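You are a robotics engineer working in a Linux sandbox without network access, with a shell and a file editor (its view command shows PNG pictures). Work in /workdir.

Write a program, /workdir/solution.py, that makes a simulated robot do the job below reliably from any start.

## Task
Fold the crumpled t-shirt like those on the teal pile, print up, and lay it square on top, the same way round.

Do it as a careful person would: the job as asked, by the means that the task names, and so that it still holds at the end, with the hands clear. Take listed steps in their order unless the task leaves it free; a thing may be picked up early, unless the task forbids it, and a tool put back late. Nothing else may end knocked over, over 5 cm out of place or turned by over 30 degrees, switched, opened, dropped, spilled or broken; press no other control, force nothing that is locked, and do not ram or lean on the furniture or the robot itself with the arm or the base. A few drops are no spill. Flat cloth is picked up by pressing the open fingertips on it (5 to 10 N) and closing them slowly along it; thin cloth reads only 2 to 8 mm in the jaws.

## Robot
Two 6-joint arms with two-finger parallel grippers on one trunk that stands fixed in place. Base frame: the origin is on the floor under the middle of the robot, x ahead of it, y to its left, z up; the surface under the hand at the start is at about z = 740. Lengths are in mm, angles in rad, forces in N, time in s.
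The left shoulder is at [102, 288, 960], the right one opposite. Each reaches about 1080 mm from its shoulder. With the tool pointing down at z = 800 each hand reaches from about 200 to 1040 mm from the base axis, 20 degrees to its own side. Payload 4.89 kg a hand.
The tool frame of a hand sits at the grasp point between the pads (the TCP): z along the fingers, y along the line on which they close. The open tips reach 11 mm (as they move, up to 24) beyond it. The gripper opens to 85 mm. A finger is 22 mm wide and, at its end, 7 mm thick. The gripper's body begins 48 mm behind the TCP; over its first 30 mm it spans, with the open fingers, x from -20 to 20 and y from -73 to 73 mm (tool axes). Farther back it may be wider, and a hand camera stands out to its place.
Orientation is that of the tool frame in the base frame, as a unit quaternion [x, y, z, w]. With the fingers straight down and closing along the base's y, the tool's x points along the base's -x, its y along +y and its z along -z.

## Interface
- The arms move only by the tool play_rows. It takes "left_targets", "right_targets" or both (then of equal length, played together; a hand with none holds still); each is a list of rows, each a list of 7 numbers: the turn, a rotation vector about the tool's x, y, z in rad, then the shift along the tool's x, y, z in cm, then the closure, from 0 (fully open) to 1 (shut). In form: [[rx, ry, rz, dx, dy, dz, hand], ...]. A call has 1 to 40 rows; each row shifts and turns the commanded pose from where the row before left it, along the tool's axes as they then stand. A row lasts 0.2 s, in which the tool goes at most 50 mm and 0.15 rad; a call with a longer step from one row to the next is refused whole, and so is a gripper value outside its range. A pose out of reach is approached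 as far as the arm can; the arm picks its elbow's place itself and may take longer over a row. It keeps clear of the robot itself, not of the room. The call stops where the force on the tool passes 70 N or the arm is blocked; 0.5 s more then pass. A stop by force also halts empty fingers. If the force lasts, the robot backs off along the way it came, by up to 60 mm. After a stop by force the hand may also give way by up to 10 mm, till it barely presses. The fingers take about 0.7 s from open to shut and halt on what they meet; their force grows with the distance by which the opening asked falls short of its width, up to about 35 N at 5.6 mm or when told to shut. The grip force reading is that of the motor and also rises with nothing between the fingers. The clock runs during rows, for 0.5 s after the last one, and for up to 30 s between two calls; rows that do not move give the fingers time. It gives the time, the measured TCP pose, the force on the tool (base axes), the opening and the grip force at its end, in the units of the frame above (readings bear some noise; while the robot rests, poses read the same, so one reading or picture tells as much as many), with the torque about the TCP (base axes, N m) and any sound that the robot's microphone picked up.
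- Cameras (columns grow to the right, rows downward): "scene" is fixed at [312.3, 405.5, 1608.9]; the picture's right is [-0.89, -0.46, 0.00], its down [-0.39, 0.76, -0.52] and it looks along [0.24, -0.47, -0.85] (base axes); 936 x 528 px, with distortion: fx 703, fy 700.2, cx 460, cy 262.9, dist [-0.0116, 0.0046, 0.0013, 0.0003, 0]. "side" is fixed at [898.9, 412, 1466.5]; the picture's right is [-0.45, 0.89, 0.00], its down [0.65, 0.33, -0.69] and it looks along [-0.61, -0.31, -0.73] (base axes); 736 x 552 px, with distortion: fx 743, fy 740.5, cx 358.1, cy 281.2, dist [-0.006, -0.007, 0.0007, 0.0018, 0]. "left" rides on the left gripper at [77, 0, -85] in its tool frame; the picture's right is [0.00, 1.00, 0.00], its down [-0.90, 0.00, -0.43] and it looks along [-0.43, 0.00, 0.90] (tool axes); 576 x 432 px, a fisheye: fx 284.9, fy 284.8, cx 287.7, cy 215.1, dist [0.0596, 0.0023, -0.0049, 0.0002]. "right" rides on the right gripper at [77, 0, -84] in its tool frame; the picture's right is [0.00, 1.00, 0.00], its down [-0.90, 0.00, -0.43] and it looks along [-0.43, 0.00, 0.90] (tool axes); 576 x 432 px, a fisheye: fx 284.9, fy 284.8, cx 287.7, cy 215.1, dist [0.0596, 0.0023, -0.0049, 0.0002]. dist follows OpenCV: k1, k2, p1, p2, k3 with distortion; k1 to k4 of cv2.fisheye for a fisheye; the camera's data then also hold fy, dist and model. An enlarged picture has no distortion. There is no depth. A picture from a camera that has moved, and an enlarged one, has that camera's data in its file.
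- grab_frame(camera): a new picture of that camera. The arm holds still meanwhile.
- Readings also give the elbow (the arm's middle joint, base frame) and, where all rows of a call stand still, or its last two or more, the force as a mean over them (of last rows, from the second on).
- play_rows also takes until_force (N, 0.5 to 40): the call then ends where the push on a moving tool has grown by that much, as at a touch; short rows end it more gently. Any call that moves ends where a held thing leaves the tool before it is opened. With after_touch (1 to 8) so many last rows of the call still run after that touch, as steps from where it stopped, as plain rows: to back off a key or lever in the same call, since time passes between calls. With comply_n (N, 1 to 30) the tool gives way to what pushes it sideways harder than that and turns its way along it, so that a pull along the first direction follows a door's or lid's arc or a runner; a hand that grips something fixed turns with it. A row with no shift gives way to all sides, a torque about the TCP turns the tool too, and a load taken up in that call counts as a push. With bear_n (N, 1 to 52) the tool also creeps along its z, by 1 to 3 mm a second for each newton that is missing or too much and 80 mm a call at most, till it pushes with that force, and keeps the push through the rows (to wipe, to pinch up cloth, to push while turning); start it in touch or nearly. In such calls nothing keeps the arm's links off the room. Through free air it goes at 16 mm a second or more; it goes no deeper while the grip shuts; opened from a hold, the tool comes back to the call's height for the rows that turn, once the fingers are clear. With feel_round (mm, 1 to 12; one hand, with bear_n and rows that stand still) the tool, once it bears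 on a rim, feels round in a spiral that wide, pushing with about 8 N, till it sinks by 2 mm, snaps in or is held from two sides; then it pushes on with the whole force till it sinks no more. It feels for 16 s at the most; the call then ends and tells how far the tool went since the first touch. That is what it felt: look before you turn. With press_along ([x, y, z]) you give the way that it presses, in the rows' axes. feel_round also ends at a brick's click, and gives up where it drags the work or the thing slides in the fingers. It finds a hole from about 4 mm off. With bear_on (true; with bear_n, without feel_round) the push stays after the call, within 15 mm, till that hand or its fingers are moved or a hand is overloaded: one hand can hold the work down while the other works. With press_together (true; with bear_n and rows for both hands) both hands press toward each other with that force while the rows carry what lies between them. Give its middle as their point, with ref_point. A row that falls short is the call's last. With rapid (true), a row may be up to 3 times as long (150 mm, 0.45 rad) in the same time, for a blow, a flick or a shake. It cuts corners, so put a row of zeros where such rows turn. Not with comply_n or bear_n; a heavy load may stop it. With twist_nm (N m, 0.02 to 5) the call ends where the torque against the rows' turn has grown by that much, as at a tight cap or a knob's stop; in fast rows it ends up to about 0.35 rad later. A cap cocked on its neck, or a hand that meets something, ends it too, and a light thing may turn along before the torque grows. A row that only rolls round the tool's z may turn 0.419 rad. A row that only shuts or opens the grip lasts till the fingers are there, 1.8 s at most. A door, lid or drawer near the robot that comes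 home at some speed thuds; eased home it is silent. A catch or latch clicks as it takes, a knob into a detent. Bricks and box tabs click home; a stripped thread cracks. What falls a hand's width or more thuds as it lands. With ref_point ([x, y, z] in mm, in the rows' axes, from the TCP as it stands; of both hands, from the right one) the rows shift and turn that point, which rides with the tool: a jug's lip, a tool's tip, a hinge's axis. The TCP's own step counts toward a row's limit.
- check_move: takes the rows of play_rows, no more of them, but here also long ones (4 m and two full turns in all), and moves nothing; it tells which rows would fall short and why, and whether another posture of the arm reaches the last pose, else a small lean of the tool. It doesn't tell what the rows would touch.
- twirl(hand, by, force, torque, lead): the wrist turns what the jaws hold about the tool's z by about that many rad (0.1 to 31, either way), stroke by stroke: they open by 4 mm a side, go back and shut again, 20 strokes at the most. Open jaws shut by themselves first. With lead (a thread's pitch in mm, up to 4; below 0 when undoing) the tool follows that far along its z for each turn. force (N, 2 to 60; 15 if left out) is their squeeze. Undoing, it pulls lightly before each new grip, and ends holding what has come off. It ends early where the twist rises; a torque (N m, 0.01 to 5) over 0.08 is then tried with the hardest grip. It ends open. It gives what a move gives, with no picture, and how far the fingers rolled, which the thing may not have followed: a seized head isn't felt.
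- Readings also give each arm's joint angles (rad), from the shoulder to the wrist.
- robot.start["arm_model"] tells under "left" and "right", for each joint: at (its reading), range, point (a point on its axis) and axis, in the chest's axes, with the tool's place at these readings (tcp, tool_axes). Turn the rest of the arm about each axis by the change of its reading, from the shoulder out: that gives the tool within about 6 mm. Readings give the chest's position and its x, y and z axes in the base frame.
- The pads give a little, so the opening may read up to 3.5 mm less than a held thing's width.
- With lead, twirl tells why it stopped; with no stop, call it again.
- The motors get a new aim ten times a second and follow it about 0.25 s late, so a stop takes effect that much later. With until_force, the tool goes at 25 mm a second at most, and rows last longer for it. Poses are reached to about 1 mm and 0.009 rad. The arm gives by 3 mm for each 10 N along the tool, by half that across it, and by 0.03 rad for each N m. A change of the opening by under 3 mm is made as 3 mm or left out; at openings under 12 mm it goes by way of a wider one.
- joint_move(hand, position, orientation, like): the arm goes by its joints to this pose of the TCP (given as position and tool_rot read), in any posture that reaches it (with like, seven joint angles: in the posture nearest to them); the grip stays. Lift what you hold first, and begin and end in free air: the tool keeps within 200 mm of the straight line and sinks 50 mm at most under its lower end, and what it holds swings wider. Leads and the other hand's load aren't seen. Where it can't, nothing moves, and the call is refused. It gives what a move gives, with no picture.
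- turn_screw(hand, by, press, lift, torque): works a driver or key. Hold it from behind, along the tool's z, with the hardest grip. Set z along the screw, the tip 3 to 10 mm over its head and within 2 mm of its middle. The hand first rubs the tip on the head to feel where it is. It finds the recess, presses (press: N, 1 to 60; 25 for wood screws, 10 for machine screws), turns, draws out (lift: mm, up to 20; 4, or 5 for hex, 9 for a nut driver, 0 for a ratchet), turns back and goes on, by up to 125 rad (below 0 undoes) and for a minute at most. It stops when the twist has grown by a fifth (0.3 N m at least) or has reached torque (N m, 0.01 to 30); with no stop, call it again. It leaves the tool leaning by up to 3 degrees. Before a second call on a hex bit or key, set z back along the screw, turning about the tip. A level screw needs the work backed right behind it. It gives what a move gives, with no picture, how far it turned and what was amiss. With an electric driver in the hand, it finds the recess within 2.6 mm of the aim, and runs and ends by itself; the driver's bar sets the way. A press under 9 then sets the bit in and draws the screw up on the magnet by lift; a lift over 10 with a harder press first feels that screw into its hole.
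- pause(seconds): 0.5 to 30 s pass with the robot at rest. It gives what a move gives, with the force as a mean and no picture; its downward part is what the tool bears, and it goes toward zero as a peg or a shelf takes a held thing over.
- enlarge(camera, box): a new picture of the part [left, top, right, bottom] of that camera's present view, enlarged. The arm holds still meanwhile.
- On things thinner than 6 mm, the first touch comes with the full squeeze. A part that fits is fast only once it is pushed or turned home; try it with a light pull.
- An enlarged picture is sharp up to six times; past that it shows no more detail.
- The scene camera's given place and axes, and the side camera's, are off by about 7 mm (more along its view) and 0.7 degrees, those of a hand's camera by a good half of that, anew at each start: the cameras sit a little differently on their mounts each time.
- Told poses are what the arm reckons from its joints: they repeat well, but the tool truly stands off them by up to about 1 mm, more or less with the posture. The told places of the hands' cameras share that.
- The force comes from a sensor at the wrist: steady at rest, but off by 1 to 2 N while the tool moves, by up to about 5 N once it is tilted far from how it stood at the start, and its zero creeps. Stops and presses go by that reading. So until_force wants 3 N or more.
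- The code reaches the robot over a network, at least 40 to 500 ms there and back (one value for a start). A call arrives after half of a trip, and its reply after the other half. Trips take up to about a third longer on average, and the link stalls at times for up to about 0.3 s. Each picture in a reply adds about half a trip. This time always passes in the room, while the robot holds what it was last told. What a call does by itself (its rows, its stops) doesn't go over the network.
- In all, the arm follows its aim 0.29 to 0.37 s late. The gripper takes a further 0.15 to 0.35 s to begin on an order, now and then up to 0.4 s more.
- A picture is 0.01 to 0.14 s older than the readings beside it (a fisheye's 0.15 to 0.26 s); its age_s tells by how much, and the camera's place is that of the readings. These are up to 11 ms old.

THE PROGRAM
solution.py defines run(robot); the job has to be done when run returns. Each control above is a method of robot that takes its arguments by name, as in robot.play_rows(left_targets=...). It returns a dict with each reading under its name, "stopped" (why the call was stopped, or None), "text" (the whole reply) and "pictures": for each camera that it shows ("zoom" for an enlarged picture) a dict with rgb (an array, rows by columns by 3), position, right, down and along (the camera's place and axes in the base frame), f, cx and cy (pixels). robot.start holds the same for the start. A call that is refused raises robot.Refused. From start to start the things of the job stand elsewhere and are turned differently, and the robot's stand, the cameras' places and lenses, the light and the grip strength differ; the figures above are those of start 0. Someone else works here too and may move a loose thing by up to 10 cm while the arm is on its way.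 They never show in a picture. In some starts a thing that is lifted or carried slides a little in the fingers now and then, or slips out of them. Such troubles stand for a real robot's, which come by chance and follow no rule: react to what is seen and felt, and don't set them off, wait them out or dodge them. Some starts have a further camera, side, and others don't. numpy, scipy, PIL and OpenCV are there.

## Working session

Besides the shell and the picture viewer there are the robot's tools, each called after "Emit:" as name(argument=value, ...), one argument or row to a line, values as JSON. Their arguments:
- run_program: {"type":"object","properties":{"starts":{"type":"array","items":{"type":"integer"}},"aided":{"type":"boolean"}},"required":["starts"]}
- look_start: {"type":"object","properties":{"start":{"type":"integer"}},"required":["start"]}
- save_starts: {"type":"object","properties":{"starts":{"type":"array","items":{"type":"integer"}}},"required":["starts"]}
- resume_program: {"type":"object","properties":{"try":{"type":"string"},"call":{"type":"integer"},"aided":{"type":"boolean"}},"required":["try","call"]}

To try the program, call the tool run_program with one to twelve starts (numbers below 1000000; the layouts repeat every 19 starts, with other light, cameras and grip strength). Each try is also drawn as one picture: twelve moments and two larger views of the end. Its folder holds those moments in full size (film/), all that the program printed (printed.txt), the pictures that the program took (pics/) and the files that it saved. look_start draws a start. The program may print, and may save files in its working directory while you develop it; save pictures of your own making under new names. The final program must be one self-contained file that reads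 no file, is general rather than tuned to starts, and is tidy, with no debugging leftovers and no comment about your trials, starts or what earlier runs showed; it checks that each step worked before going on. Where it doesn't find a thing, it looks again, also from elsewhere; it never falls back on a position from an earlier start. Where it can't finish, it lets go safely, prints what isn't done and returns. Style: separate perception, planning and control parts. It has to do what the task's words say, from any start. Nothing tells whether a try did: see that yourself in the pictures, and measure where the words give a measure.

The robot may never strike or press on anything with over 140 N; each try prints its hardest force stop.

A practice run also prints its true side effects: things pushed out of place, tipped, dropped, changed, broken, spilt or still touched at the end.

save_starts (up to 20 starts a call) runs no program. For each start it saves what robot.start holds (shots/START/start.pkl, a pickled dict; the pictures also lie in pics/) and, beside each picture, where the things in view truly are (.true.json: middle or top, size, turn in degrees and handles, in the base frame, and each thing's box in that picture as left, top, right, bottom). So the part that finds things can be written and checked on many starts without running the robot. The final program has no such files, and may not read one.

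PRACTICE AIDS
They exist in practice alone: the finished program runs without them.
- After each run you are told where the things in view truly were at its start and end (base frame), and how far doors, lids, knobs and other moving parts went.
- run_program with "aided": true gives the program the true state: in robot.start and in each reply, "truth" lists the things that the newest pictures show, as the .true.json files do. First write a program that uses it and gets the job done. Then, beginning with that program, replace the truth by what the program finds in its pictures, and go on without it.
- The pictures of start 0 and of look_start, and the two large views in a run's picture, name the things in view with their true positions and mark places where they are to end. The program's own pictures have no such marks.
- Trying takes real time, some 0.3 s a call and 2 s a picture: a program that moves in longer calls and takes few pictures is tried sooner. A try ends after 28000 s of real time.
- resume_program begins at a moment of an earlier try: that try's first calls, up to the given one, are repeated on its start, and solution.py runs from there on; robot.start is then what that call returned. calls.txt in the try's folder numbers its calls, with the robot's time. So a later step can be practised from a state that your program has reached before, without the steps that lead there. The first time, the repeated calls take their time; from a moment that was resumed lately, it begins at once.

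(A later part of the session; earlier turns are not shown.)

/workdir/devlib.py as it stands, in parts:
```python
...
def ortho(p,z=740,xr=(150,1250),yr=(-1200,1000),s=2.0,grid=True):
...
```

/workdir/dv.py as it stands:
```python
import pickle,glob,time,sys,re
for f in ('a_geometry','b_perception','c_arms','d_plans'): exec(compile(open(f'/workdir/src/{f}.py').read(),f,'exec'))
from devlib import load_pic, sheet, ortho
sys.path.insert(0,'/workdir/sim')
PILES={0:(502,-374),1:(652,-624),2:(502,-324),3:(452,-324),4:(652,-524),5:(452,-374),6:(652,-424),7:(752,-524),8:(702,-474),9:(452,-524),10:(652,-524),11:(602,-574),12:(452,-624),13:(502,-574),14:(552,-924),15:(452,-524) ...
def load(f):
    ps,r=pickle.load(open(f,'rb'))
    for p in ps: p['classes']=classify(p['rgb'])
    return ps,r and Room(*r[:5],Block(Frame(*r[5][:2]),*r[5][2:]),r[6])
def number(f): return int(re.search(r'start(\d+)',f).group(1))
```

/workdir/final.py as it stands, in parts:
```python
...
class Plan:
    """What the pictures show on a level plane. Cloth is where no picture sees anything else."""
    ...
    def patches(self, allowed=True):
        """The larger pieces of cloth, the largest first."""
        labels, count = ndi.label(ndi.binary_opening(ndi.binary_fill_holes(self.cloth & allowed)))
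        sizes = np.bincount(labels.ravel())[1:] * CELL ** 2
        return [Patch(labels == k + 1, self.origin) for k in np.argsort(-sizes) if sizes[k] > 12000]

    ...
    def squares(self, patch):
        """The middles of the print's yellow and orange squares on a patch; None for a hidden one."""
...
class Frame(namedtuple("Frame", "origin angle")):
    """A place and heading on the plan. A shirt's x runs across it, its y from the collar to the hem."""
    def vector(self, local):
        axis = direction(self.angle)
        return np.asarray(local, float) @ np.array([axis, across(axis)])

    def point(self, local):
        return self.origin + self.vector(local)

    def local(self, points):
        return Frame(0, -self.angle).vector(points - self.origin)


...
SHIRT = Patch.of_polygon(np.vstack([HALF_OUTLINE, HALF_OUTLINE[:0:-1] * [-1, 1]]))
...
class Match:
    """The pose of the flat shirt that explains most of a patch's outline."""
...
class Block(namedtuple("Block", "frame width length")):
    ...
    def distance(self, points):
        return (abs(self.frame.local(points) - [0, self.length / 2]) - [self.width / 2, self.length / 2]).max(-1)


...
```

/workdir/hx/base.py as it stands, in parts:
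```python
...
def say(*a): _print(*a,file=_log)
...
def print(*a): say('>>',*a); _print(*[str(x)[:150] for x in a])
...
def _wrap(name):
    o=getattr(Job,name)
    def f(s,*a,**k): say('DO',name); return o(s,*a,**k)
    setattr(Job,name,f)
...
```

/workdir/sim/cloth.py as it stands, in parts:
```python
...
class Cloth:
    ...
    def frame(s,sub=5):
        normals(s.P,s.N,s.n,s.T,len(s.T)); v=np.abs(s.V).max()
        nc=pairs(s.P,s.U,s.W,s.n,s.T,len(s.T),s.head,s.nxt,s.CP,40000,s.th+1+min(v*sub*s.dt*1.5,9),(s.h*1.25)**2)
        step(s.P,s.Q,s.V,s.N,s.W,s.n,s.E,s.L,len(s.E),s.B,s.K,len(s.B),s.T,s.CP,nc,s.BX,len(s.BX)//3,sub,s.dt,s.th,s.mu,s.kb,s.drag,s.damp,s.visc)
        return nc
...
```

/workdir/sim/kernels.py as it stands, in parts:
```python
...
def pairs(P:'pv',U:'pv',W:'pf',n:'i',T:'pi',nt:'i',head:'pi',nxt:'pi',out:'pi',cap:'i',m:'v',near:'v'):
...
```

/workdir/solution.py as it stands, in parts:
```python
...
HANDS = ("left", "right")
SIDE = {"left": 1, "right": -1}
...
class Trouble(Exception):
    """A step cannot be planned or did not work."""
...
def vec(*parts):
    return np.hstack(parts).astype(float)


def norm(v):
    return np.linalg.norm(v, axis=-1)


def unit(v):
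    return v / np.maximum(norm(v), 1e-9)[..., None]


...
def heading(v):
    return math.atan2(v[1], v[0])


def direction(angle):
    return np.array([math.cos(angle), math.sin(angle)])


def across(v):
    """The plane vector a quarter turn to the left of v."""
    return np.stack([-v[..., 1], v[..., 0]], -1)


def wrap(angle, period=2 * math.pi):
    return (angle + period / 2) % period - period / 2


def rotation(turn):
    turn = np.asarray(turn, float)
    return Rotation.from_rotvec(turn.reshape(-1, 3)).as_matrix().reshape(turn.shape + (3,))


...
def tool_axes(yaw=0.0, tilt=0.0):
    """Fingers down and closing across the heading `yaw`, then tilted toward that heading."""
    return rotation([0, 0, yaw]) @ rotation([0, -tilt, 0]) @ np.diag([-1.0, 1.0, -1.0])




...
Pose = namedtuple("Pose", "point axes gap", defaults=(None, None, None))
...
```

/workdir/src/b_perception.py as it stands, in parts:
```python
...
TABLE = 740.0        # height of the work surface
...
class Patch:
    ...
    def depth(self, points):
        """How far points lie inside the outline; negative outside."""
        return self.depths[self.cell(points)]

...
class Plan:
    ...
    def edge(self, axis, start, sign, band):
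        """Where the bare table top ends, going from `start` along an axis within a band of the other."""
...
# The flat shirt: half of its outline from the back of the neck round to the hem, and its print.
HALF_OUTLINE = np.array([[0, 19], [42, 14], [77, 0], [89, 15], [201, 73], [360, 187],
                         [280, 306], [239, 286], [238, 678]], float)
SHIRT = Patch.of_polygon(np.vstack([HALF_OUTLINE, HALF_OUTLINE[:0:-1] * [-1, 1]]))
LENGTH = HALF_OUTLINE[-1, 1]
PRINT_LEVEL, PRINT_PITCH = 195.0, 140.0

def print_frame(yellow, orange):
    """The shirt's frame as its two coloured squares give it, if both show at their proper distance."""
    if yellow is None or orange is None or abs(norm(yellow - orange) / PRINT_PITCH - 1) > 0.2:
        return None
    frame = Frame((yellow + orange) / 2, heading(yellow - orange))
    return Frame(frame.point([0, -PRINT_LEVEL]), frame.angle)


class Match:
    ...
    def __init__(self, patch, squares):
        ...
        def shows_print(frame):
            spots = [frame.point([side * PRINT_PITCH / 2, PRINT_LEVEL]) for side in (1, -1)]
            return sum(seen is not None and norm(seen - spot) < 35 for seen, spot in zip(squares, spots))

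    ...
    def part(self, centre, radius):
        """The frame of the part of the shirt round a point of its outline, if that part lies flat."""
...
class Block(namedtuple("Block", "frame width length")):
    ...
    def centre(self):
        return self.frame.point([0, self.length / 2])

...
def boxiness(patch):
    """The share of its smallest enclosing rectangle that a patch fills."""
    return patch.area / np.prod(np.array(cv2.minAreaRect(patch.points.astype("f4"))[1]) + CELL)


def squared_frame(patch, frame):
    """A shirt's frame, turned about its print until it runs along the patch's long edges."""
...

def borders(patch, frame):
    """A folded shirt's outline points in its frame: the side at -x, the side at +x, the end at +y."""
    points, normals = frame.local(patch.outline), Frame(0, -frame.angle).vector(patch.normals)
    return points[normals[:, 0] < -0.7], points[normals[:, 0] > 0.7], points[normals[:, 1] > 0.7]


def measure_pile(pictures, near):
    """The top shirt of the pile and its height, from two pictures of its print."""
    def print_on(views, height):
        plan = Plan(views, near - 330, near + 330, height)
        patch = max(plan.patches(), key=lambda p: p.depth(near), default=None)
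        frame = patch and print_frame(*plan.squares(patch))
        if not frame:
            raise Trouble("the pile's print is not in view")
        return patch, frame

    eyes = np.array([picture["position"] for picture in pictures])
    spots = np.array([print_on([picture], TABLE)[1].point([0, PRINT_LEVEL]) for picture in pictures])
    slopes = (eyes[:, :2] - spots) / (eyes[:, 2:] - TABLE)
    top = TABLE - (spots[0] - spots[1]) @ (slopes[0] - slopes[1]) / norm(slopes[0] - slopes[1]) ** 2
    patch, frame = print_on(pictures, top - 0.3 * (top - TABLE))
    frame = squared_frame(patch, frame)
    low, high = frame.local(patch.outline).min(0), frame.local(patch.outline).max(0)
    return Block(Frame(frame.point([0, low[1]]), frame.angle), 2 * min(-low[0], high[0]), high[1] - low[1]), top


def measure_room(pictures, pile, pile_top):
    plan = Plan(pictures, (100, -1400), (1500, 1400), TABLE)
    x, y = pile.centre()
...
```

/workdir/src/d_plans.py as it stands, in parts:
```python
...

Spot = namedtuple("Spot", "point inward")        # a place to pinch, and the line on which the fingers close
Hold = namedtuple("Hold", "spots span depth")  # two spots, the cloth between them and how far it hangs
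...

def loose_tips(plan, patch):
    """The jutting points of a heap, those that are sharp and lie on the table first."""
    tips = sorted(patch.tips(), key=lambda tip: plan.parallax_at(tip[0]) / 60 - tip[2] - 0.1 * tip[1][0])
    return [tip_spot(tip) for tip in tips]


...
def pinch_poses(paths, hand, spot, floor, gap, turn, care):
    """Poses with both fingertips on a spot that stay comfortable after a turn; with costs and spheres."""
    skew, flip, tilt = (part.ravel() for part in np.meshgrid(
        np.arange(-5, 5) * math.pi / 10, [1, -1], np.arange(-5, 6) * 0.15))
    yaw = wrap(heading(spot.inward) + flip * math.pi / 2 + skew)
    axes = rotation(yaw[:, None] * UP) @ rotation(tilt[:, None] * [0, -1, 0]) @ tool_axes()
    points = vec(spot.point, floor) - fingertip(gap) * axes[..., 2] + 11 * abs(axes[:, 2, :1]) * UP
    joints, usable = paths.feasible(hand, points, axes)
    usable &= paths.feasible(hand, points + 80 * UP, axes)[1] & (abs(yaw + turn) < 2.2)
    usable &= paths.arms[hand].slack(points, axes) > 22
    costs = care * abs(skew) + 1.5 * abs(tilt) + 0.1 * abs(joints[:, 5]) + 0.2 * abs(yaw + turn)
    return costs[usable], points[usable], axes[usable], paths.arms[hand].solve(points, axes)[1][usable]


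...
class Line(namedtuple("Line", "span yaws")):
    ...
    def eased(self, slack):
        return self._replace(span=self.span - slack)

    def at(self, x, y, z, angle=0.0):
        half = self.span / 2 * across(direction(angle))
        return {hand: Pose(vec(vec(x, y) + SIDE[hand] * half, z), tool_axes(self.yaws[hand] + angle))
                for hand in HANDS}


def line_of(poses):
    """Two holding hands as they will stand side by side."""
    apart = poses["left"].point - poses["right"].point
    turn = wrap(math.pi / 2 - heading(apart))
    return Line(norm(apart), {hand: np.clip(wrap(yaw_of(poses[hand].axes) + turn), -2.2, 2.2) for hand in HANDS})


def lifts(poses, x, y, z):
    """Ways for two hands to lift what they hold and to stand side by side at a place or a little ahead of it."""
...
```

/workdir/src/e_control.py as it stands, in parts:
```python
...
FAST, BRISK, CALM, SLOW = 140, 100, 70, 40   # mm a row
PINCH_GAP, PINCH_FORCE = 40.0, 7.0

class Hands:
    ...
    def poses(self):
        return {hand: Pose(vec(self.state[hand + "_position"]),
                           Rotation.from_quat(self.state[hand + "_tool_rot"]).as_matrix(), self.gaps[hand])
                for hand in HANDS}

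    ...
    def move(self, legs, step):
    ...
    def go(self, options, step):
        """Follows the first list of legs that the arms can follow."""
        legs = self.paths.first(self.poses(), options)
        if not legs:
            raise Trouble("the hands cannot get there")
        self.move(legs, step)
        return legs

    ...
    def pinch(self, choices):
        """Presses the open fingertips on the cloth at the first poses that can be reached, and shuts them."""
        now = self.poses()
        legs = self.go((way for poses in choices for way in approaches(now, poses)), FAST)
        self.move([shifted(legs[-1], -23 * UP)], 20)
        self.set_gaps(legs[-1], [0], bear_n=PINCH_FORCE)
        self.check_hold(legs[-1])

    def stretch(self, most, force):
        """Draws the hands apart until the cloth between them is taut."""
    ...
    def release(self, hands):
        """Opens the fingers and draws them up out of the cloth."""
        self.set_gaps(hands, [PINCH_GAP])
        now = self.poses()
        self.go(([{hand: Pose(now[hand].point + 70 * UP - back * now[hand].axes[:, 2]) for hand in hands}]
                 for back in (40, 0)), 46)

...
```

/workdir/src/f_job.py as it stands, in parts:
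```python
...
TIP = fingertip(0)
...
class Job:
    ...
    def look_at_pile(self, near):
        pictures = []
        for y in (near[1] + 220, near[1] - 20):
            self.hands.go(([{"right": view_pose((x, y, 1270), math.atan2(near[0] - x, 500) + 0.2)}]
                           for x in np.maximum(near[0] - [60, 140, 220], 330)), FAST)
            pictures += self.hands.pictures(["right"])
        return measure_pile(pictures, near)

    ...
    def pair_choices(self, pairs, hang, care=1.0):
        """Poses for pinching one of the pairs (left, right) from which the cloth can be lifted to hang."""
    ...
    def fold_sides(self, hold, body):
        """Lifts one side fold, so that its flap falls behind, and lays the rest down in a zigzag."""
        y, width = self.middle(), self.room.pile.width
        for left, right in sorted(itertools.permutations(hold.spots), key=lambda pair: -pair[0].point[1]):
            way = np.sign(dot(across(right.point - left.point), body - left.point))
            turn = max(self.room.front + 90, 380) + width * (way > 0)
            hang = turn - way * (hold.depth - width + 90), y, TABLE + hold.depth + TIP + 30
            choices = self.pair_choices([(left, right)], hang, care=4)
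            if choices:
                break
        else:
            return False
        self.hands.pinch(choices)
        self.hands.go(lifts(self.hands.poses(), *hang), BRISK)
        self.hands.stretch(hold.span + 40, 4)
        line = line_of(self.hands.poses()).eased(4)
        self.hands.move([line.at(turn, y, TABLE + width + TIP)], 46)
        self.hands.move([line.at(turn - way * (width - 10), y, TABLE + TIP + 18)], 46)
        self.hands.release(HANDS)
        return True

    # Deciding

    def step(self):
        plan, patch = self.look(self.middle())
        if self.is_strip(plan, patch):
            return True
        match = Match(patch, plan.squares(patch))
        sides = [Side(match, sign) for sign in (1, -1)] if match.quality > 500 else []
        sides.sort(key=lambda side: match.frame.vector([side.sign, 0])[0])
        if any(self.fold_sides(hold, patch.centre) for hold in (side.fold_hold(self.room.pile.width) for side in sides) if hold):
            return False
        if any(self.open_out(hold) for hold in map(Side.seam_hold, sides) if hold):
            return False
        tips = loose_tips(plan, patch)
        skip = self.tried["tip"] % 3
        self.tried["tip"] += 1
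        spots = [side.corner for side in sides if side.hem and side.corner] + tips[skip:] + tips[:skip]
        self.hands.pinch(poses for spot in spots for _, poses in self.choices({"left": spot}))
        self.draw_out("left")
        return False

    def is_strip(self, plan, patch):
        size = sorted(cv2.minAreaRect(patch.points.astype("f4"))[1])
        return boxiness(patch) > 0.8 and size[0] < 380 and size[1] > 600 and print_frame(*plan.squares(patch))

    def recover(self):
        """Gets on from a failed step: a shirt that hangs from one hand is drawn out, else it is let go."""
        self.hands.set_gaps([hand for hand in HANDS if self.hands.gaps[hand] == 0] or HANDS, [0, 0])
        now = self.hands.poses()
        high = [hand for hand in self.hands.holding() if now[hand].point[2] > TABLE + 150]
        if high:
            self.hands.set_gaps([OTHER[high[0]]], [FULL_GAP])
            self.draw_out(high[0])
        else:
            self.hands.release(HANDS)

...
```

View /workdir/runs/008_start1/film.png

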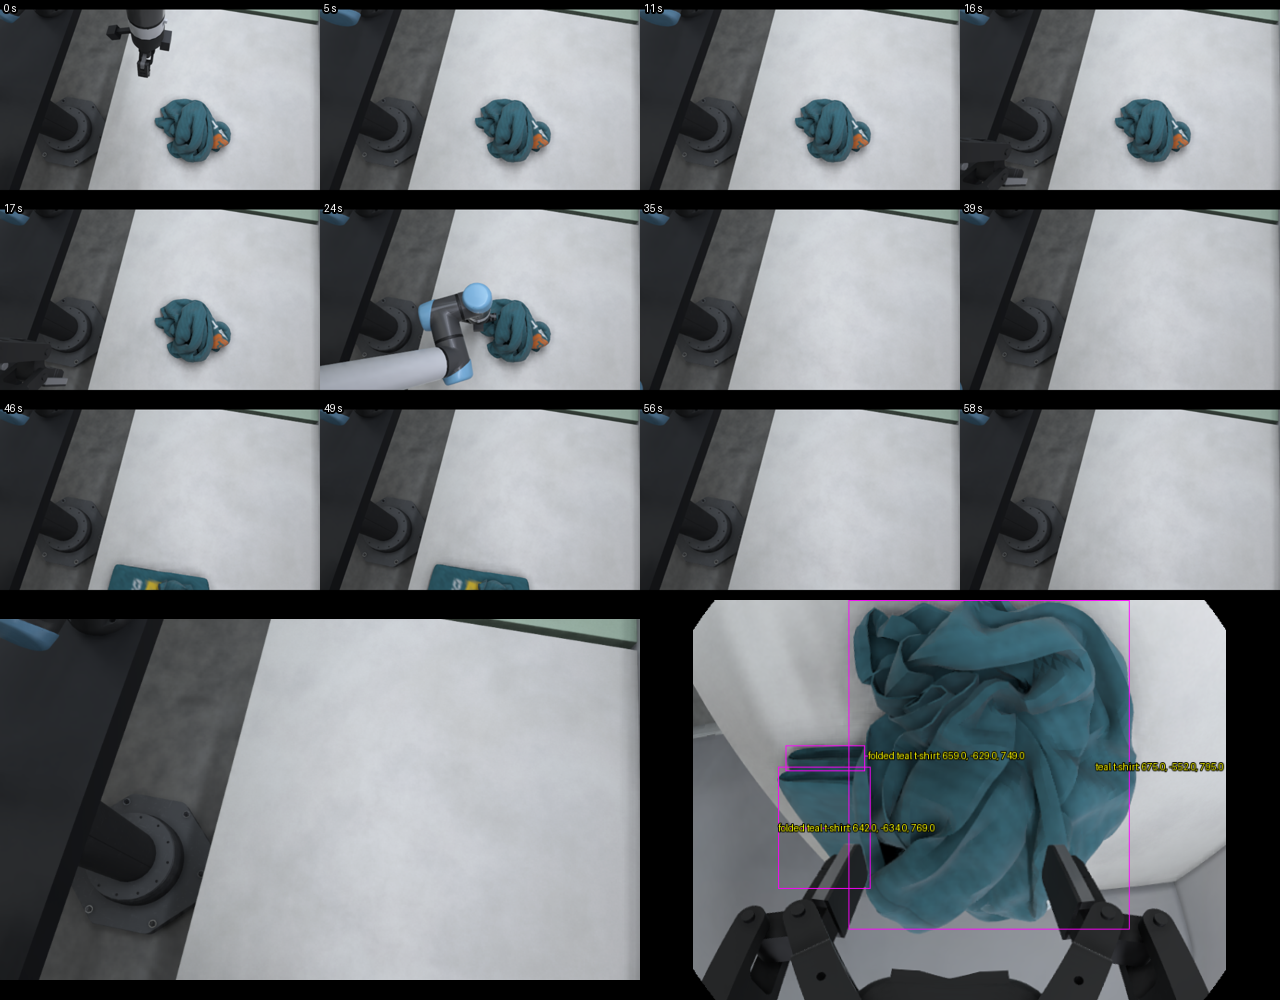

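View /workdir/v/a.png

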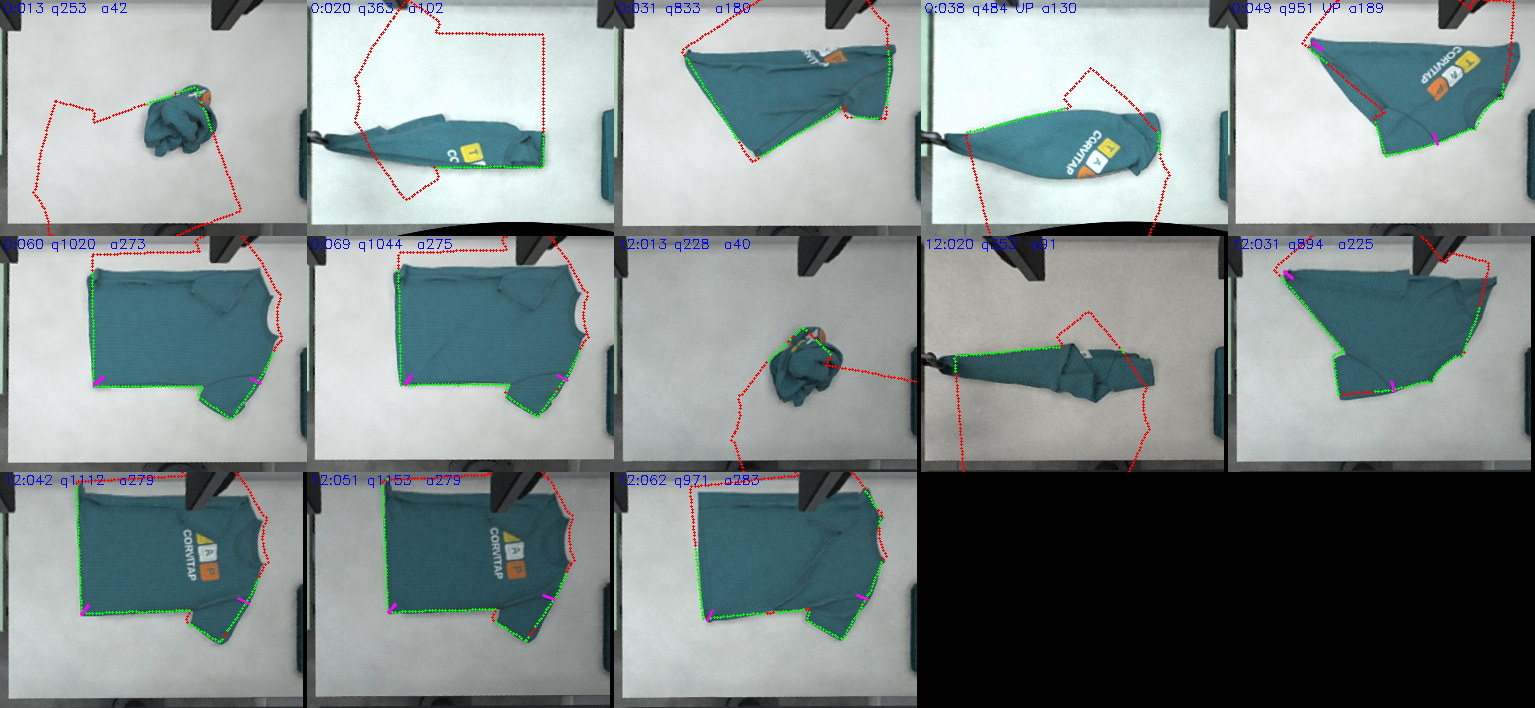

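```bash
cd /workdir && grep -E "pinch|match|>>|DO|stretch n" runs/008_start0/log.txt | sed -E 's/real [0-9]+ //; s/stopped in row ([0-9]+) \((l|r)[a-z ]+\)[a-z :]+/stop\1\2 /' | cut -c1-190 | tail -32; echo;  grep -E "pinch|match|>>|DO|stretch n" runs/008_start12/log.txt | sed -E 's/real [0-9]+ //; s/stopped in row ([0-9]+) \((l|r)[a-z ]+\)[a-z :]+/stop\1\2 /' | cut -c1-190 | tail -22; export OMP_NUM_THREADS=1; python3 lk.py 2 1.6 runs/008_start0:69:1 runs/008_start12:42:1
```

```text
#21 draw_out/pinch n5 clk 32.9  r[550, 10, 792] F[0.5, 0.1, 0.4] gap 40.1 gf 0.0
#22 draw_out/pinch n2 clk 34.0  r[549, 4, 769] F[0.1, 1.0, 2.0] gap 40.1 gf 0.7
#23 draw_out/pinch n1 clk 39.7  r[550, 5, 769] F[0.0, 2.2, 6.7] gap 4.4 gf 6.8
#25 spread/stretch n4 clk 45.0 stop3l [319, 589, 1304] F[0.2, -3.1, -0.6] gap 2.5 gf 34.4 r[320, -174, 1300] F[-0.2, 3.3, -0.6] gap 4.0 gf 5.5
match 833 up False area 179937.0 ['c', 'hc']
#32 pinch n5 clk 55.7  l[505, 318, 794] F[0.6, -0.7, -0.5] gap 40.5 gf 0.1
#33 pinch n2 clk 56.8  l[509, 321, 767] F[0.2, 0.2, -0.2] gap 40.5 gf 0.0
#34 pinch n1 clk 58.8  l[510, 321, 767] F[1.2, -0.3, 7.4] gap 3.2 gf 34.9
DO draw_out
#39 draw_out/pinch n5 clk 69.6  r[573, -1, 793] F[0.0, 0.4, 0.3] gap 40.5 gf 0.0
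#40 draw_out/pinch n2 clk 70.7  r[573, -4, 769] F[0.1, 0.5, 0.3] gap 40.5 gf 0.0
#41 draw_out/pinch n1 clk 72.6  r[574, -4, 767] F[-1.4, -0.3, 9.0] gap 2.5 gf 35.3
#43 spread/stretch n4 clk 78.2 stop3l [322, 602, 1305] F[0.5, -3.3, -0.9] gap 2.9 gf 34.6 r[321, -189, 1301] F[0.2, 3.9, -1.0] gap 2.5 gf 34.8
match 951 up True area 188586.0 ['s', 'sc']
DO open_out
#50 open_out/pinch n6 clk 91.2  l[883, 517, 791] F[0.2, -0.3, -0.4] gap 39.5 gf 0.1 r[547, 94, 793] F[0.7, 0.3, -0.2] gap 40.5 gf 0.0
#51 open_out/pinch n2 clk 92.3  l[883, 517, 770] F[-0.1, -0.4, 2.2] gap 39.5 gf 0.4 r[548, 94, 769] F[0.0, 0.1, 0.0] gap 40.5 gf 0.1
#52 open_out/pinch n1 clk 94.8  l[883, 517, 768] F[-1.2, -0.6, 7.2] gap 4.4 gf 34.8 r[548, 94, 767] F[-0.7, -0.8, 6.8] gap 2.1 gf 34.9
#54 spread/stretch n4 clk 100.3 stop3l [320, 507, 1362] F[-0.3, -3.5, -1.1] gap 4.4 gf 35.0 r[321, -88, 1361] F[0.3, 3.0, -0.8] gap 2.1 gf 35.1
match 1020 up False area 272646.0 ['hc', 'shc']
DO open_out
#61 open_out/pinch n5 clk 112.2  l[521, 482, 792] F[0.8, -0.5, -0.2] gap 40.1 gf 0.0 r[520, -83, 791] F[0.5, 0.5, -0.3] gap 39.5 gf 0.0
#62 open_out/pinch n2 clk 113.3  l[528, 484, 769] F[0.3, 0.1, -0.3] gap 40.1 gf 0.1 r[526, -79, 770] F[0.1, 0.0, -0.3] gap 39.5 gf 0.0
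#63 open_out/pinch n1 clk 119.0  l[529, 484, 766] F[1.2, 0.0, 7.3] gap 2.9 gf 14.7 r[526, -79, 766] F[-1.2, -0.5, 7.8] gap 0.0 gf 28.0
>> Trying again: the right hand has no cloth.
match 1044 up False area 275112.0 ['hc', 'shc']
DO open_out
#70 open_out/pinch n5 clk 128.6  l[528, 472, 793] F[0.0, -0.1, 0.3] gap 39.5 gf 0.0 r[536, -79, 793] F[0.4, -0.2, 0.3] gap 40.1 gf 0.1
#71 open_out/pinch n2 clk 129.7  l[529, 477, 768] F[0.1, -0.3, -0.6] gap 39.5 gf 0.1 r[537, -80, 767] F[0.4, 0.4, 0.2] gap 40.1 gf 0.0
#72 open_out/pinch n1 clk 131.6  l[530, 476, 767] F[-0.8, -0.5, 5.7] gap 2.1 gf 35.0 r[537, -79, 766] F[-1.5, -0.3, 8.3] gap 2.1 gf 35.2
#74 spread/stretch n3 clk 135.7 stop2r [319, 507, 1362] F[-0.1, -2.8, -1.1] gap 2.1 gf 34.5 r[322, -93, 1362] F[0.4, 2.9, -1.0] gap 2.1 gf 35.1
>> Not done: the shirt is not folded on the pile.

#33 open_out/pinch n2 clk 57.3  l[868, 367, 769] F[0.0, -0.3, 0.0] gap 40.0 gf 0.1 r[465, -8, 769] F[0.2, 0.3, 0.5] gap 40.0 gf 0.1
#34 open_out/pinch n1 clk 60.2  l[868, 367, 766] F[1.1, -0.8, 7.2] gap 4.0 gf 23.1 r[465, -8, 766] F[-0.7, -0.8, 8.2] gap 2.4 gf 22.9
#36 spread/stretch n3 clk 65.8 stop2l [325, 296, 1363] F[-0.5, -2.6, -0.7] gap 4.0 gf 23.2 r[322, -304, 1361] F[-0.3, 2.5, -0.5] gap 2.4 gf 23.0
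match 1112 up False area 279459.0 ['hc', 'shc']
DO open_out
#43 open_out/pinch n5 clk 78.6  l[502, 279, 792] F[-0.2, -0.5, 0.1] gap 40.0 gf 0.1 r[537, -291, 792] F[0.1, 0.8, 0.4] gap 40.4 gf 0.1
#44 open_out/pinch n2 clk 79.8  l[510, 279, 769] F[-0.1, -0.4, 0.2] gap 40.0 gf 0.1 r[542, -292, 769] F[0.0, 0.4, 1.3] gap 40.4 gf 0.1
#45 open_out/pinch n1 clk 82.3  l[510, 279, 766] F[-0.7, 0.0, 6.3] gap 0.0 gf 18.7 r[543, -292, 766] F[-0.7, 0.1, 7.7] gap 1.9 gf 22.8
>> Trying again: the left hand has no cloth.
match 1153 up False area 279297.0 ['hc', 'shc']
DO open_out
#52 open_out/pinch n5 clk 93.4  l[514, 277, 792] F[0.1, -0.8, -0.2] gap 40.0 gf 0.0 r[551, -283, 792] F[0.5, 0.6, 0.8] gap 40.0 gf 0.0
#53 open_out/pinch n2 clk 94.6  l[516, 279, 768] F[-0.3, -0.6, -0.1] gap 40.0 gf 0.0 r[554, -287, 769] F[0.4, 0.4, 1.3] gap 40.4 gf 0.1
#54 open_out/pinch n1 clk 100.3  l[517, 278, 767] F[-1.5, -0.4, 6.2] gap 1.6 gf 22.9 r[555, -286, 766] F[-0.5, 0.6, 6.9] gap 4.0 gf 5.6
#56 spread/stretch n3 clk 105.5 stop2l [318, 306, 1361] F[-0.1, -3.0, -0.9] gap 1.6 gf 22.6 r[320, -306, 1363] F[-0.2, 3.0, -0.7] gap 4.0 gf 5.8
match 971 up False area 283194.0 ['hc', 'shc']
DO open_out
#63 open_out/pinch n5 clk 117.6  l[483, 236, 792] F[-0.3, 0.0, -0.2] gap 40.0 gf 0.1 r[549, -312, 791] F[-0.2, -0.3, 1.3] gap 40.4 gf 0.0
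#64 open_out/pinch n2 clk 118.8  l[490, 240, 769] F[-0.1, 0.0, 0.3] gap 40.0 gf 0.1 r[554, -311, 768] F[-0.2, 0.8, 0.6] gap 40.4 gf 0.1
#65 open_out/pinch n1 clk 124.5  l[491, 240, 766] F[0.1, -1.0, 6.8] gap 4.3 gf 6.0 r[555, -311, 767] F[0.7, -0.3, 7.1] gap 3.1 gf 23.4
#67 spread/stretch n3 clk 129.4 stop2r [320, 294, 1362] F[0.1, -1.1, -0.2] gap 3.1 gf 4.3 r[324, -298, 1364] F[0.2, 2.0, 0.6] gap 3.1 gf 22.4
>> Not done: the shirt is not folded on the pile.
```

View /workdir/v/a.png

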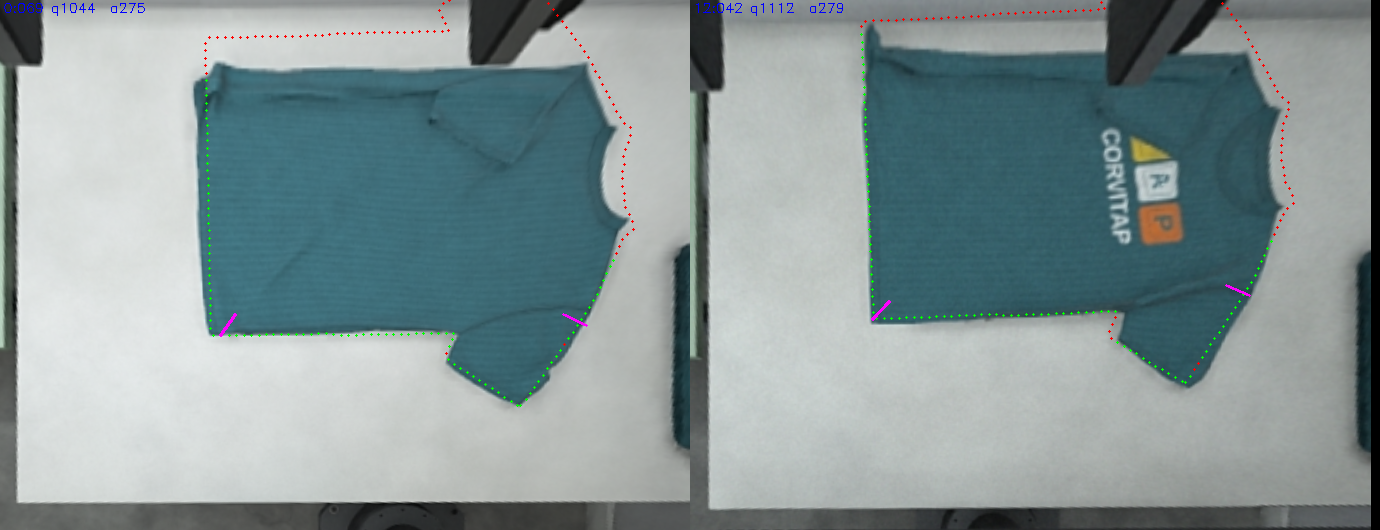

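```bash
cd /workdir && export OMP_NUM_THREADS=1 && cat > t6.py <<'E'
from dv import *
k=0.9; im=np.full((900,900,3),255,'u1'); uv=lambda q:(int(450+q[0]/k),int(60+q[1]/k))
cols=[(255,0,0),(0,160,0),(0,0,255),(200,0,200),(0,180,200),(90,90,90)]
n=0
for f in ('0/p060','0/p069','12/p042','12/p062'):
    ps,r=load(f'runs/008_start{f}.pkl')
    for view in ([ps[0]],[ps[1]]):
        pl=Plan(view,(r.front-12,r.right),(r.back,r.left),742); p=pl.patches(r.pile.distance(pl.grid)>45)[0]; m=Match(p,pl.squares(p))
        L=m.frame.local(p.outline); N=Frame(0,-m.frame.angle).vector(p.normals)
        hem=L[(N[:,1]>.95)&(L[:,1]>600)&(abs(L[:,0])<170)]; a,b=np.polyfit(hem[:,0],hem[:,1],1)
        fr=Frame(m.frame.point([0,b]),m.frame.angle+a); L=fr.local(p.outline)+[0,678]
        tips=[L[(L[:,0]*g>30)&(L[:,0]*g<130)] for g in (1,-1)]; tips=[t[t[:,1].argmin()] for t in tips]; L[:,0]-=(tips[0][0]+tips[1][0])/2
        sq=[None if s is None else (fr.local(s)+[-(tips[0][0]+tips[1][0])/2,678]).round() for s in pl.squares(p)]
        print(f,np.round(tips).tolist(),sq)
        for q in L: cv2.circle(im,uv(q),1,cols[n//2],-1)
        n+=1
cv2.polylines(im,[np.array([uv(q) for q in SHIRT.outline])],True,(0,0,0),1)
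cv2.imwrite('v/a.png',im)
E
python3 t6.py
```

```text
0/p060 [[56.0, 16.0], [-84.0, 4.0]] [None, None]
0/p060 [[49.0, 36.0], [-92.0, 31.0]] [None, None]
0/p069 [[67.0, 12.0], [-82.0, 0.0]] [None, None]
0/p069 [[59.0, 34.0], [-87.0, 27.0]] [None, None]
12/p042 [[79.0, 21.0], [-72.0, 24.0]] [None, array([-97., 212.])]
12/p042 [[68.0, 19.0], [-76.0, 19.0]] [None, array([-90., 211.])]
12/p062 [[99.0, 18.0], [-51.0, 16.0]] [None, None]
12/p062 [[100.0, 31.0], [-50.0, 18.0]] [None, None]
```

View /workdir/v/a.png

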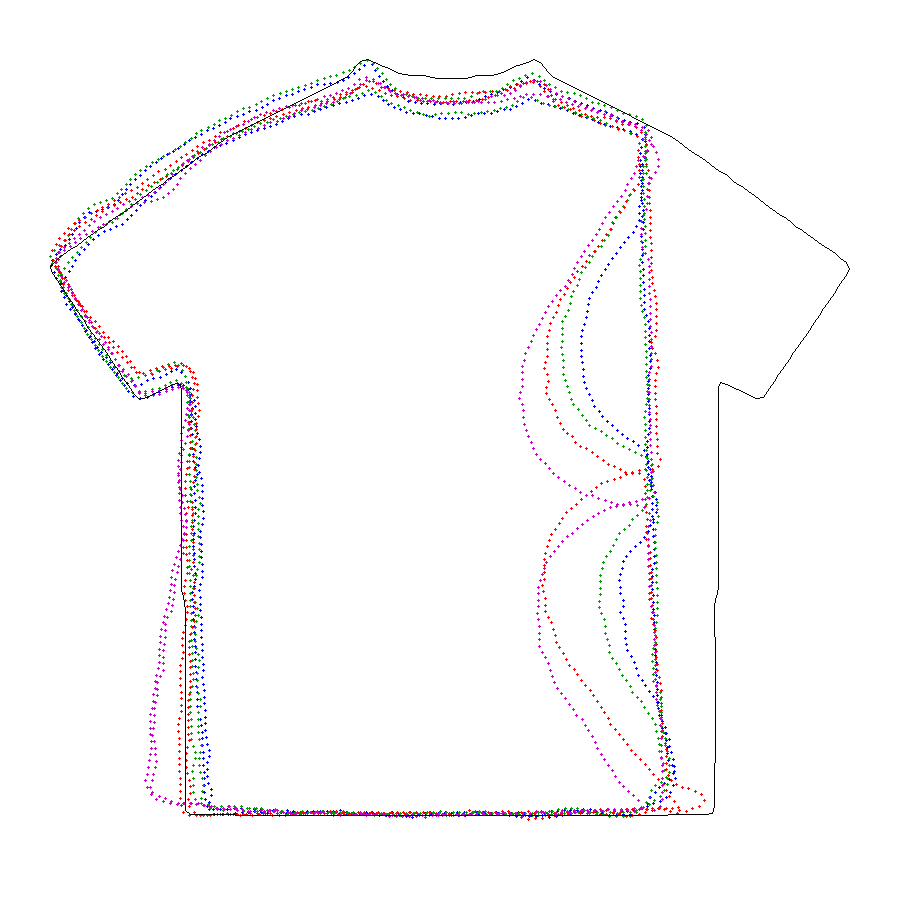

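```bash
cd /workdir && export OMP_NUM_THREADS=1 && cat > t6.py <<'E'
from dv import *
ps,r=load('runs/008_start12/p042.pkl')
a=ortho(ps[1],743,(380,1000),(-480,0),0.8,True)
ps,r=load('runs/008_start12/p010.pkl')
b=ortho(ps[0],778,(200,820),(-860,-380),0.8,True)
im=np.hstack([a,b]); cv2.imwrite('v/a.png',np.clip(im*1.5,0,255).astype('u1'))
E
python3 t6.py
```

```text
(no output)
```

View /workdir/v/a.png

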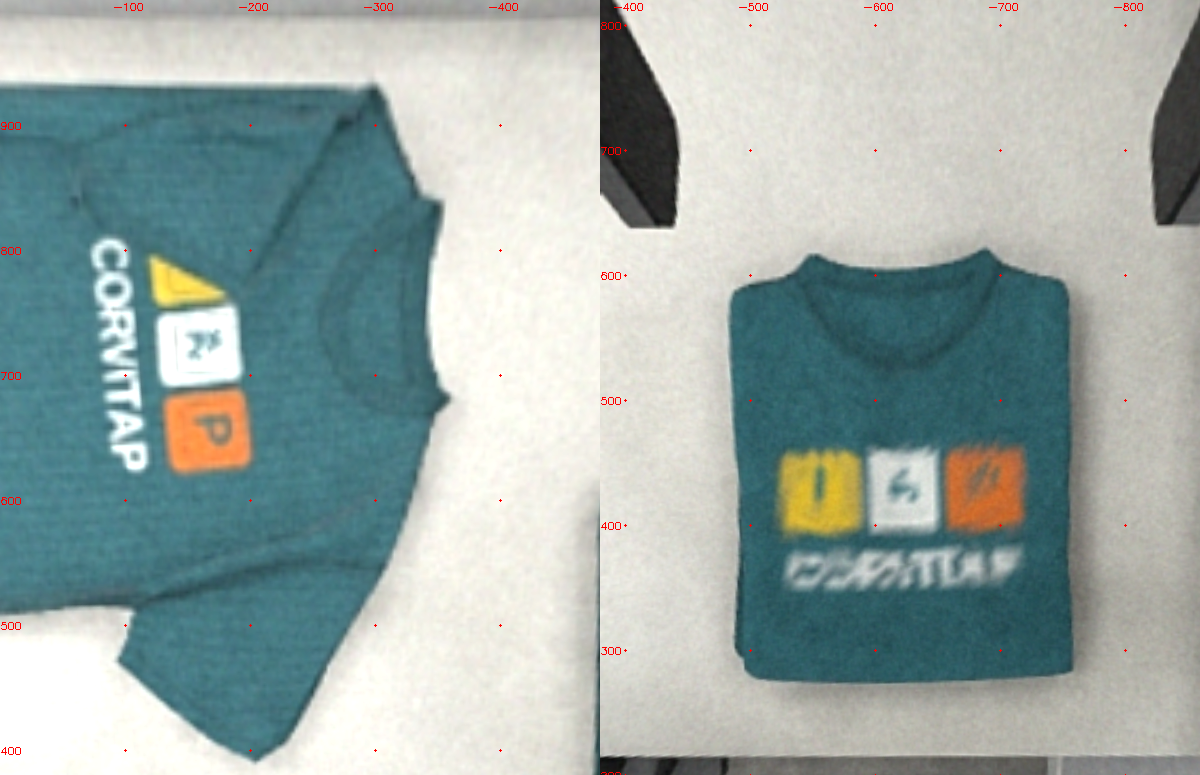

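```bash
cd /workdir && export OMP_NUM_THREADS=1 && python3 - <<'E'
def sub(p,*pairs):
    s=open(p).read()
    for a,b in zip(pairs[::2],pairs[1::2]):
        assert s.count(a)==1,(p,a,s.count(a)); s=s.replace(a,b)
    open(p,'w').write(s)
open('ed.py','w').write('''def sub(p,*pairs):
    p='/workdir/'+p; s=open(p).read()
    for a,b in zip(pairs[::2],pairs[1::2]):
        assert s.count(a)==1,(p,a,s.count(a)); s=s.replace(a,b)
    open(p,'w').write(s)
def between(p,a,b,new):
    p='/workdir/'+p; s=open(p).read(); i=s.index(a); j=s.index(b,i+1) if b else len(s)
    open(p,'w').write(s[:i]+new+s[j:])
''')
from ed import *
sub('src/b_perception.py','''[[0, 19], [42, 14], [77, 0], [89, 15], [201, 73], [360, 187],
                         [280, 306], [239, 286], [238, 678]]''','''[[0, 26], [42, 20], [76, 0], [92, 15], [201, 56], [358, 168],
                         [282, 287], [236, 268], [235, 665]]''','norm(seen - spot) < 35','norm(seen - spot) < 50','PRINT_PITCH = 195.0, 140.0','PRINT_PITCH = 196.0, 138.0')
between('src/d_plans.py','Spot = namedtuple','def loose_tips','''Spot = namedtuple("Spot", "point closing")     # a place to pinch, and the line on which the fingers close
Hold = namedtuple("Hold", "spots span depth")  # two spots, the cloth between them and how far it hangs

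SHOULDER, HEM_CORNER = HALF_OUTLINE[[4, 8]]
REACH = HALF_OUTLINE[:, 0].max()
PINCH_GAP = 38.0


def tip_spot(tip, inset=22):
    return Spot(tip[0] + inset * tip[1], tip[1])


def edge_spot(patch, frame, local, inward):
    """The first spot, going inward near a point of the shirt, where both fingertips stand on the cloth."""
    inward = frame.vector(unit(vec(inward)))
    line = frame.point(local) + np.arange(-20, 60)[:, None] * inward
    finger = (PINCH_GAP / 2 + 4) * across(inward)
    depths = np.minimum(patch.depth(line + finger), patch.depth(line - finger))
    return Spot(line[np.argmax(depths >= min(15, depths.max()))], across(inward))


class Side:
    """What shows of one side of a matched shirt: the frames of its shoulder and hem, and its hem corner."""

    def __init__(self, match, sign):
        self.match, self.sign = match, sign
        self.shoulder = match.part(vec(170 * sign, 45), 180)
        self.hem = match.part(HEM_CORNER * [sign, 1], 150)
        corner = (self.hem or match.frame).point(HEM_CORNER * [sign, 1])
        tips = [tip for tip in match.patch.tips() if norm(tip[0] - corner) < (40 if self.hem else 130)]
        self.corner = tip_spot(tips[0], 32) if tips else None

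    def seam_hold(self):
        """Shoulder and hem corner: the shirt hangs open from them."""
        if not (self.shoulder and self.corner):
            return None
        shoulder = edge_spot(self.match.patch, self.shoulder, SHOULDER * [self.sign, 1], [-0.4 * self.sign, 0.9])
        return Hold([shoulder, self.corner], norm(HEM_CORNER - SHOULDER), SHOULDER[0] + REACH)

    def fold_hold(self, width):
        """Both ends of the side fold of a shirt that lies flat and print up."""
        patch = self.match.patch
        if not (self.shoulder and self.hem and self.match.print_up and patch.area > 0.75 * SHIRT.area):
            return None
        x, top = self.sign * width / 2, np.interp(width / 2, *HALF_OUTLINE[:6].T)
        ends = self.shoulder.point([x, top]), self.hem.point([x, LENGTH])
        if abs(norm(ends[0] - ends[1]) + top - LENGTH) > 50:
            return None
        return Hold([edge_spot(patch, self.shoulder, [x, top], [0, 1]), edge_spot(patch, self.hem, [x, LENGTH], [0, -1])],
                    LENGTH - top, width / 2 + REACH)


def cross_spots(patch, folded, level):
    """Spots on both long edges of a folded shirt, so far from its collar, for the left and the right hand."""
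    return {hand: edge_spot(patch, folded.frame, [SIDE[hand] * folded.width / 2, level], [-SIDE[hand], 0])
            for hand in HANDS}


''')
sub('src/d_plans.py','heading(spot.inward)','heading(spot.closing)',
'''    def at(self, x, y, z, angle=0.0):
        half = self.span / 2 * across(direction(angle))
        return {hand: Pose(vec(vec(x, y) + SIDE[hand] * half, z), tool_axes(self.yaws[hand] + angle))
                for hand in HANDS}
''','''    def at(self, x, y, z, tilt=0.0, angle=0.0):
        """The poses with their middle at a place, facing the heading `angle` and tilted toward it."""
        half = self.span / 2 * across(direction(angle))
        axes = rotation([0, 0, angle]) @ rotation([0, -tilt, 0])
        return {hand: Pose(vec(vec(x, y) + SIDE[hand] * half, z), axes @ tool_axes(self.yaws[hand])) for hand in HANDS}
''')
sub('src/e_control.py','PINCH_GAP, PINCH_FORCE = 40.0, 7.0','PINCH_FORCE = 7.0')
s=open('src/b_perception.py').read()
between('src/b_perception.py','def borders','def measure_pile','''def borders(patch, frame):
    """A folded shirt's outline points in its frame: the side at -x, the side at +x, the end at +y."""
    points, normals = frame.local(patch.outline), Frame(0, -frame.angle).vector(patch.normals)
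    return points[normals[:, 0] < -0.7], points[normals[:, 0] > 0.7], points[normals[:, 1] > 0.7]


class Folded(Block):
    """A shirt that lies print up with its sides folded under, and how neat it is."""

    @classmethod
    def of(cls, plan, patch):
        frame = print_frame(*plan.squares(patch))
        if not frame or boxiness(patch) < 0.7:
            return None
        frame = squared_frame(patch, frame)
        edges = borders(patch, frame)
        low, high, end = (np.median(edge[:, axis]) for edge, axis in zip(edges, (0, 0, 1)))
        points = frame.local(patch.outline)
        tips = [min(points[(side * points[:, 0] > 30) & (side * points[:, 0] < 115)], key=lambda p: p[1],
                    default=np.zeros(2)) for side in (1, -1)]
        collar = np.mean(tips, axis=0)
        self = cls(Frame(frame.point([(low + high) / 2, collar[1]]), frame.angle), high - low, end - collar[1])
        self.off_centre = (collar[0] - low - high) / 2
        self.jutting = self.distance(patch.outline).max()
        return self if self.width < 380 else None


''')
between('src/f_job.py','        line = line_of(self.hands.poses()).eased(4)','    # Deciding','''        line = line_of(self.hands.poses()).eased(4)
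        self.hands.move([line.at(turn, y, TABLE + width + TIP)], 46)
        self.hands.go(([line.at(turn - way * (width - 20), y, TABLE + 38, way * tilt)] for tilt in (0.8, 0.4, 0)), 46)
        self.hands.release(HANDS)
        return True

    def carry(self, spots, target, floor):
        """Lifts a folded shirt where its last fold is to be and lays it down, collar first, on a block's place."""
        angle = wrap(target.frame.angle - math.pi / 2)
        start, end = target.frame.point([0, -30]), target.frame.point([0, target.length - 18])
        hang = 520, np.clip(start[1], -150, 150), self.room.pile_top + target.length + TIP + 40
        choices = self.pair_choices([(spots["left"], spots["right"])], hang, care=4)
        if not choices:
            raise Trouble("the hands cannot take the folded shirt")
        self.hands.pinch(choices)
        self.hands.go(lifts(self.hands.poses(), *hang), CALM)
        self.hands.stretch(target.width + 10, 3)
        line = line_of(self.hands.poses()).eased(2)
        self.hands.move([line.at(*start, hang[2], 0, angle)], 46)
        self.hands.move([line.at(*start, floor + target.length + TIP, 0, angle), line.at(*end, floor + 36, 0.8, angle)], 36)
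        self.hands.release(HANDS)

''')
sub('src/f_job.py','''        if self.is_strip(plan, patch):
            return True
''','''        folded = Folded.of(plan, patch)
        if folded:
            pile = self.room.pile._replace(length=364)
            self.carry(cross_spots(patch, folded, pile.length), pile, self.room.pile_top)
            self.look_at_pile(pile.centre())
            return True
''')
between('src/f_job.py','    def is_strip','    def recover','')
E
cat >> hx/base.py <<'E'
_fo=Folded.of.__func__
def _fof(c,plan,patch):
    f=_fo(c,plan,patch)
    if f: say('folded',f.centre().round(),round(math.degrees(f.frame.angle),1),'w',round(f.width),'l',round(f.length),'off',round(f.off_centre),'jut',round(f.jutting),'box',round(boxiness(patch),2))
    return f
Folded.of=classmethod(_fof)
_wrap('carry')
E
sed -i 's/^HALF=.*/HALF=[(0,0),(235,0),(236,397),(282,378),(358,497),(201,609),(92,650),(76,665),(42,645),(0,639)]/' sim/cloth.py; sed -n 218,229p sim/mock.py; rm sim/heaps/*; (cd sim; time python3 mock.py); python3 mk.py base && timeout 500 python3 loc.py solution.py t 0 3 2 5
```

```text
    os.makedirs('/workdir/sim/heaps',exist_ok=True)
    for k in range(24):
        rng=np.random.default_rng(k); c=Cloth(); c.boxes([((-2e3,-2e3,600),(3e3,2e3,TZ),.5)]); c.P[:,:3]=np.c_[c.uv-[0,360],c.uv[:,0]*0]@Rot.random(random_state=k).as_matrix().T+[0,0,1400]
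        i=rng.integers(c.n); c.W[i]=0; c.damp=4
        for f in range(400): c.frame()
        for f in range(2000):
            c.V[i,:3]=[150*math.cos(f*.02),150*math.sin(f*.02),-450]; c.frame()
            if c.P[i,2]<110: break
        c.W[i]=1
        for f in range(300): c.frame()
        X=c.X; X[:,:2]-=X[:,:2].mean(0); np.save(f'/workdir/sim/heaps/{k}.npy',X); print(k,np.ptp(X,axis=0).round(),end=' ')
if __name__=='__main__': make_heaps()
0 [281. 273.  58.] 1 [295. 261.  68.] 2 [270. 266.  79.] 3 [295. 268.  64.] 4 [298. 276.  62.] 5 [275. 262.  56.] 6 [270. 277.  80.] 7 [294. 253.  54.] 8 [295. 262.  53.] 9 [289. 301.  59.] 10 [282. 333.  52.] 11 [271. 288.  58.] 12 [275. 246.  57.] 13 [274. 273.  71.] 14 [270. 290.  59.] 15 [243. 278.  59.] 16 [285. 322.  60.] 17 [325. 243.  57.] 18 [284. 293.  53.] 19 [268. 271.  56.] 20 [281. 287.  54.] 21 [304. 282.  66.] 22 [295. 300.  52.] 23 [285. 298.  70.] 0:0 real 81 sim 335 active 252 open 0.56  [] 
3:3 real 85 sim 320 active 250 open 0.44  [] 
5:5 real 59 sim 280 active 184 open 0.72  [] 
2:2 real 69 sim 291 active 204 open 0.6  [] 
real	0m44.761s
user	0m44.675s
sys	0m0.040s
```

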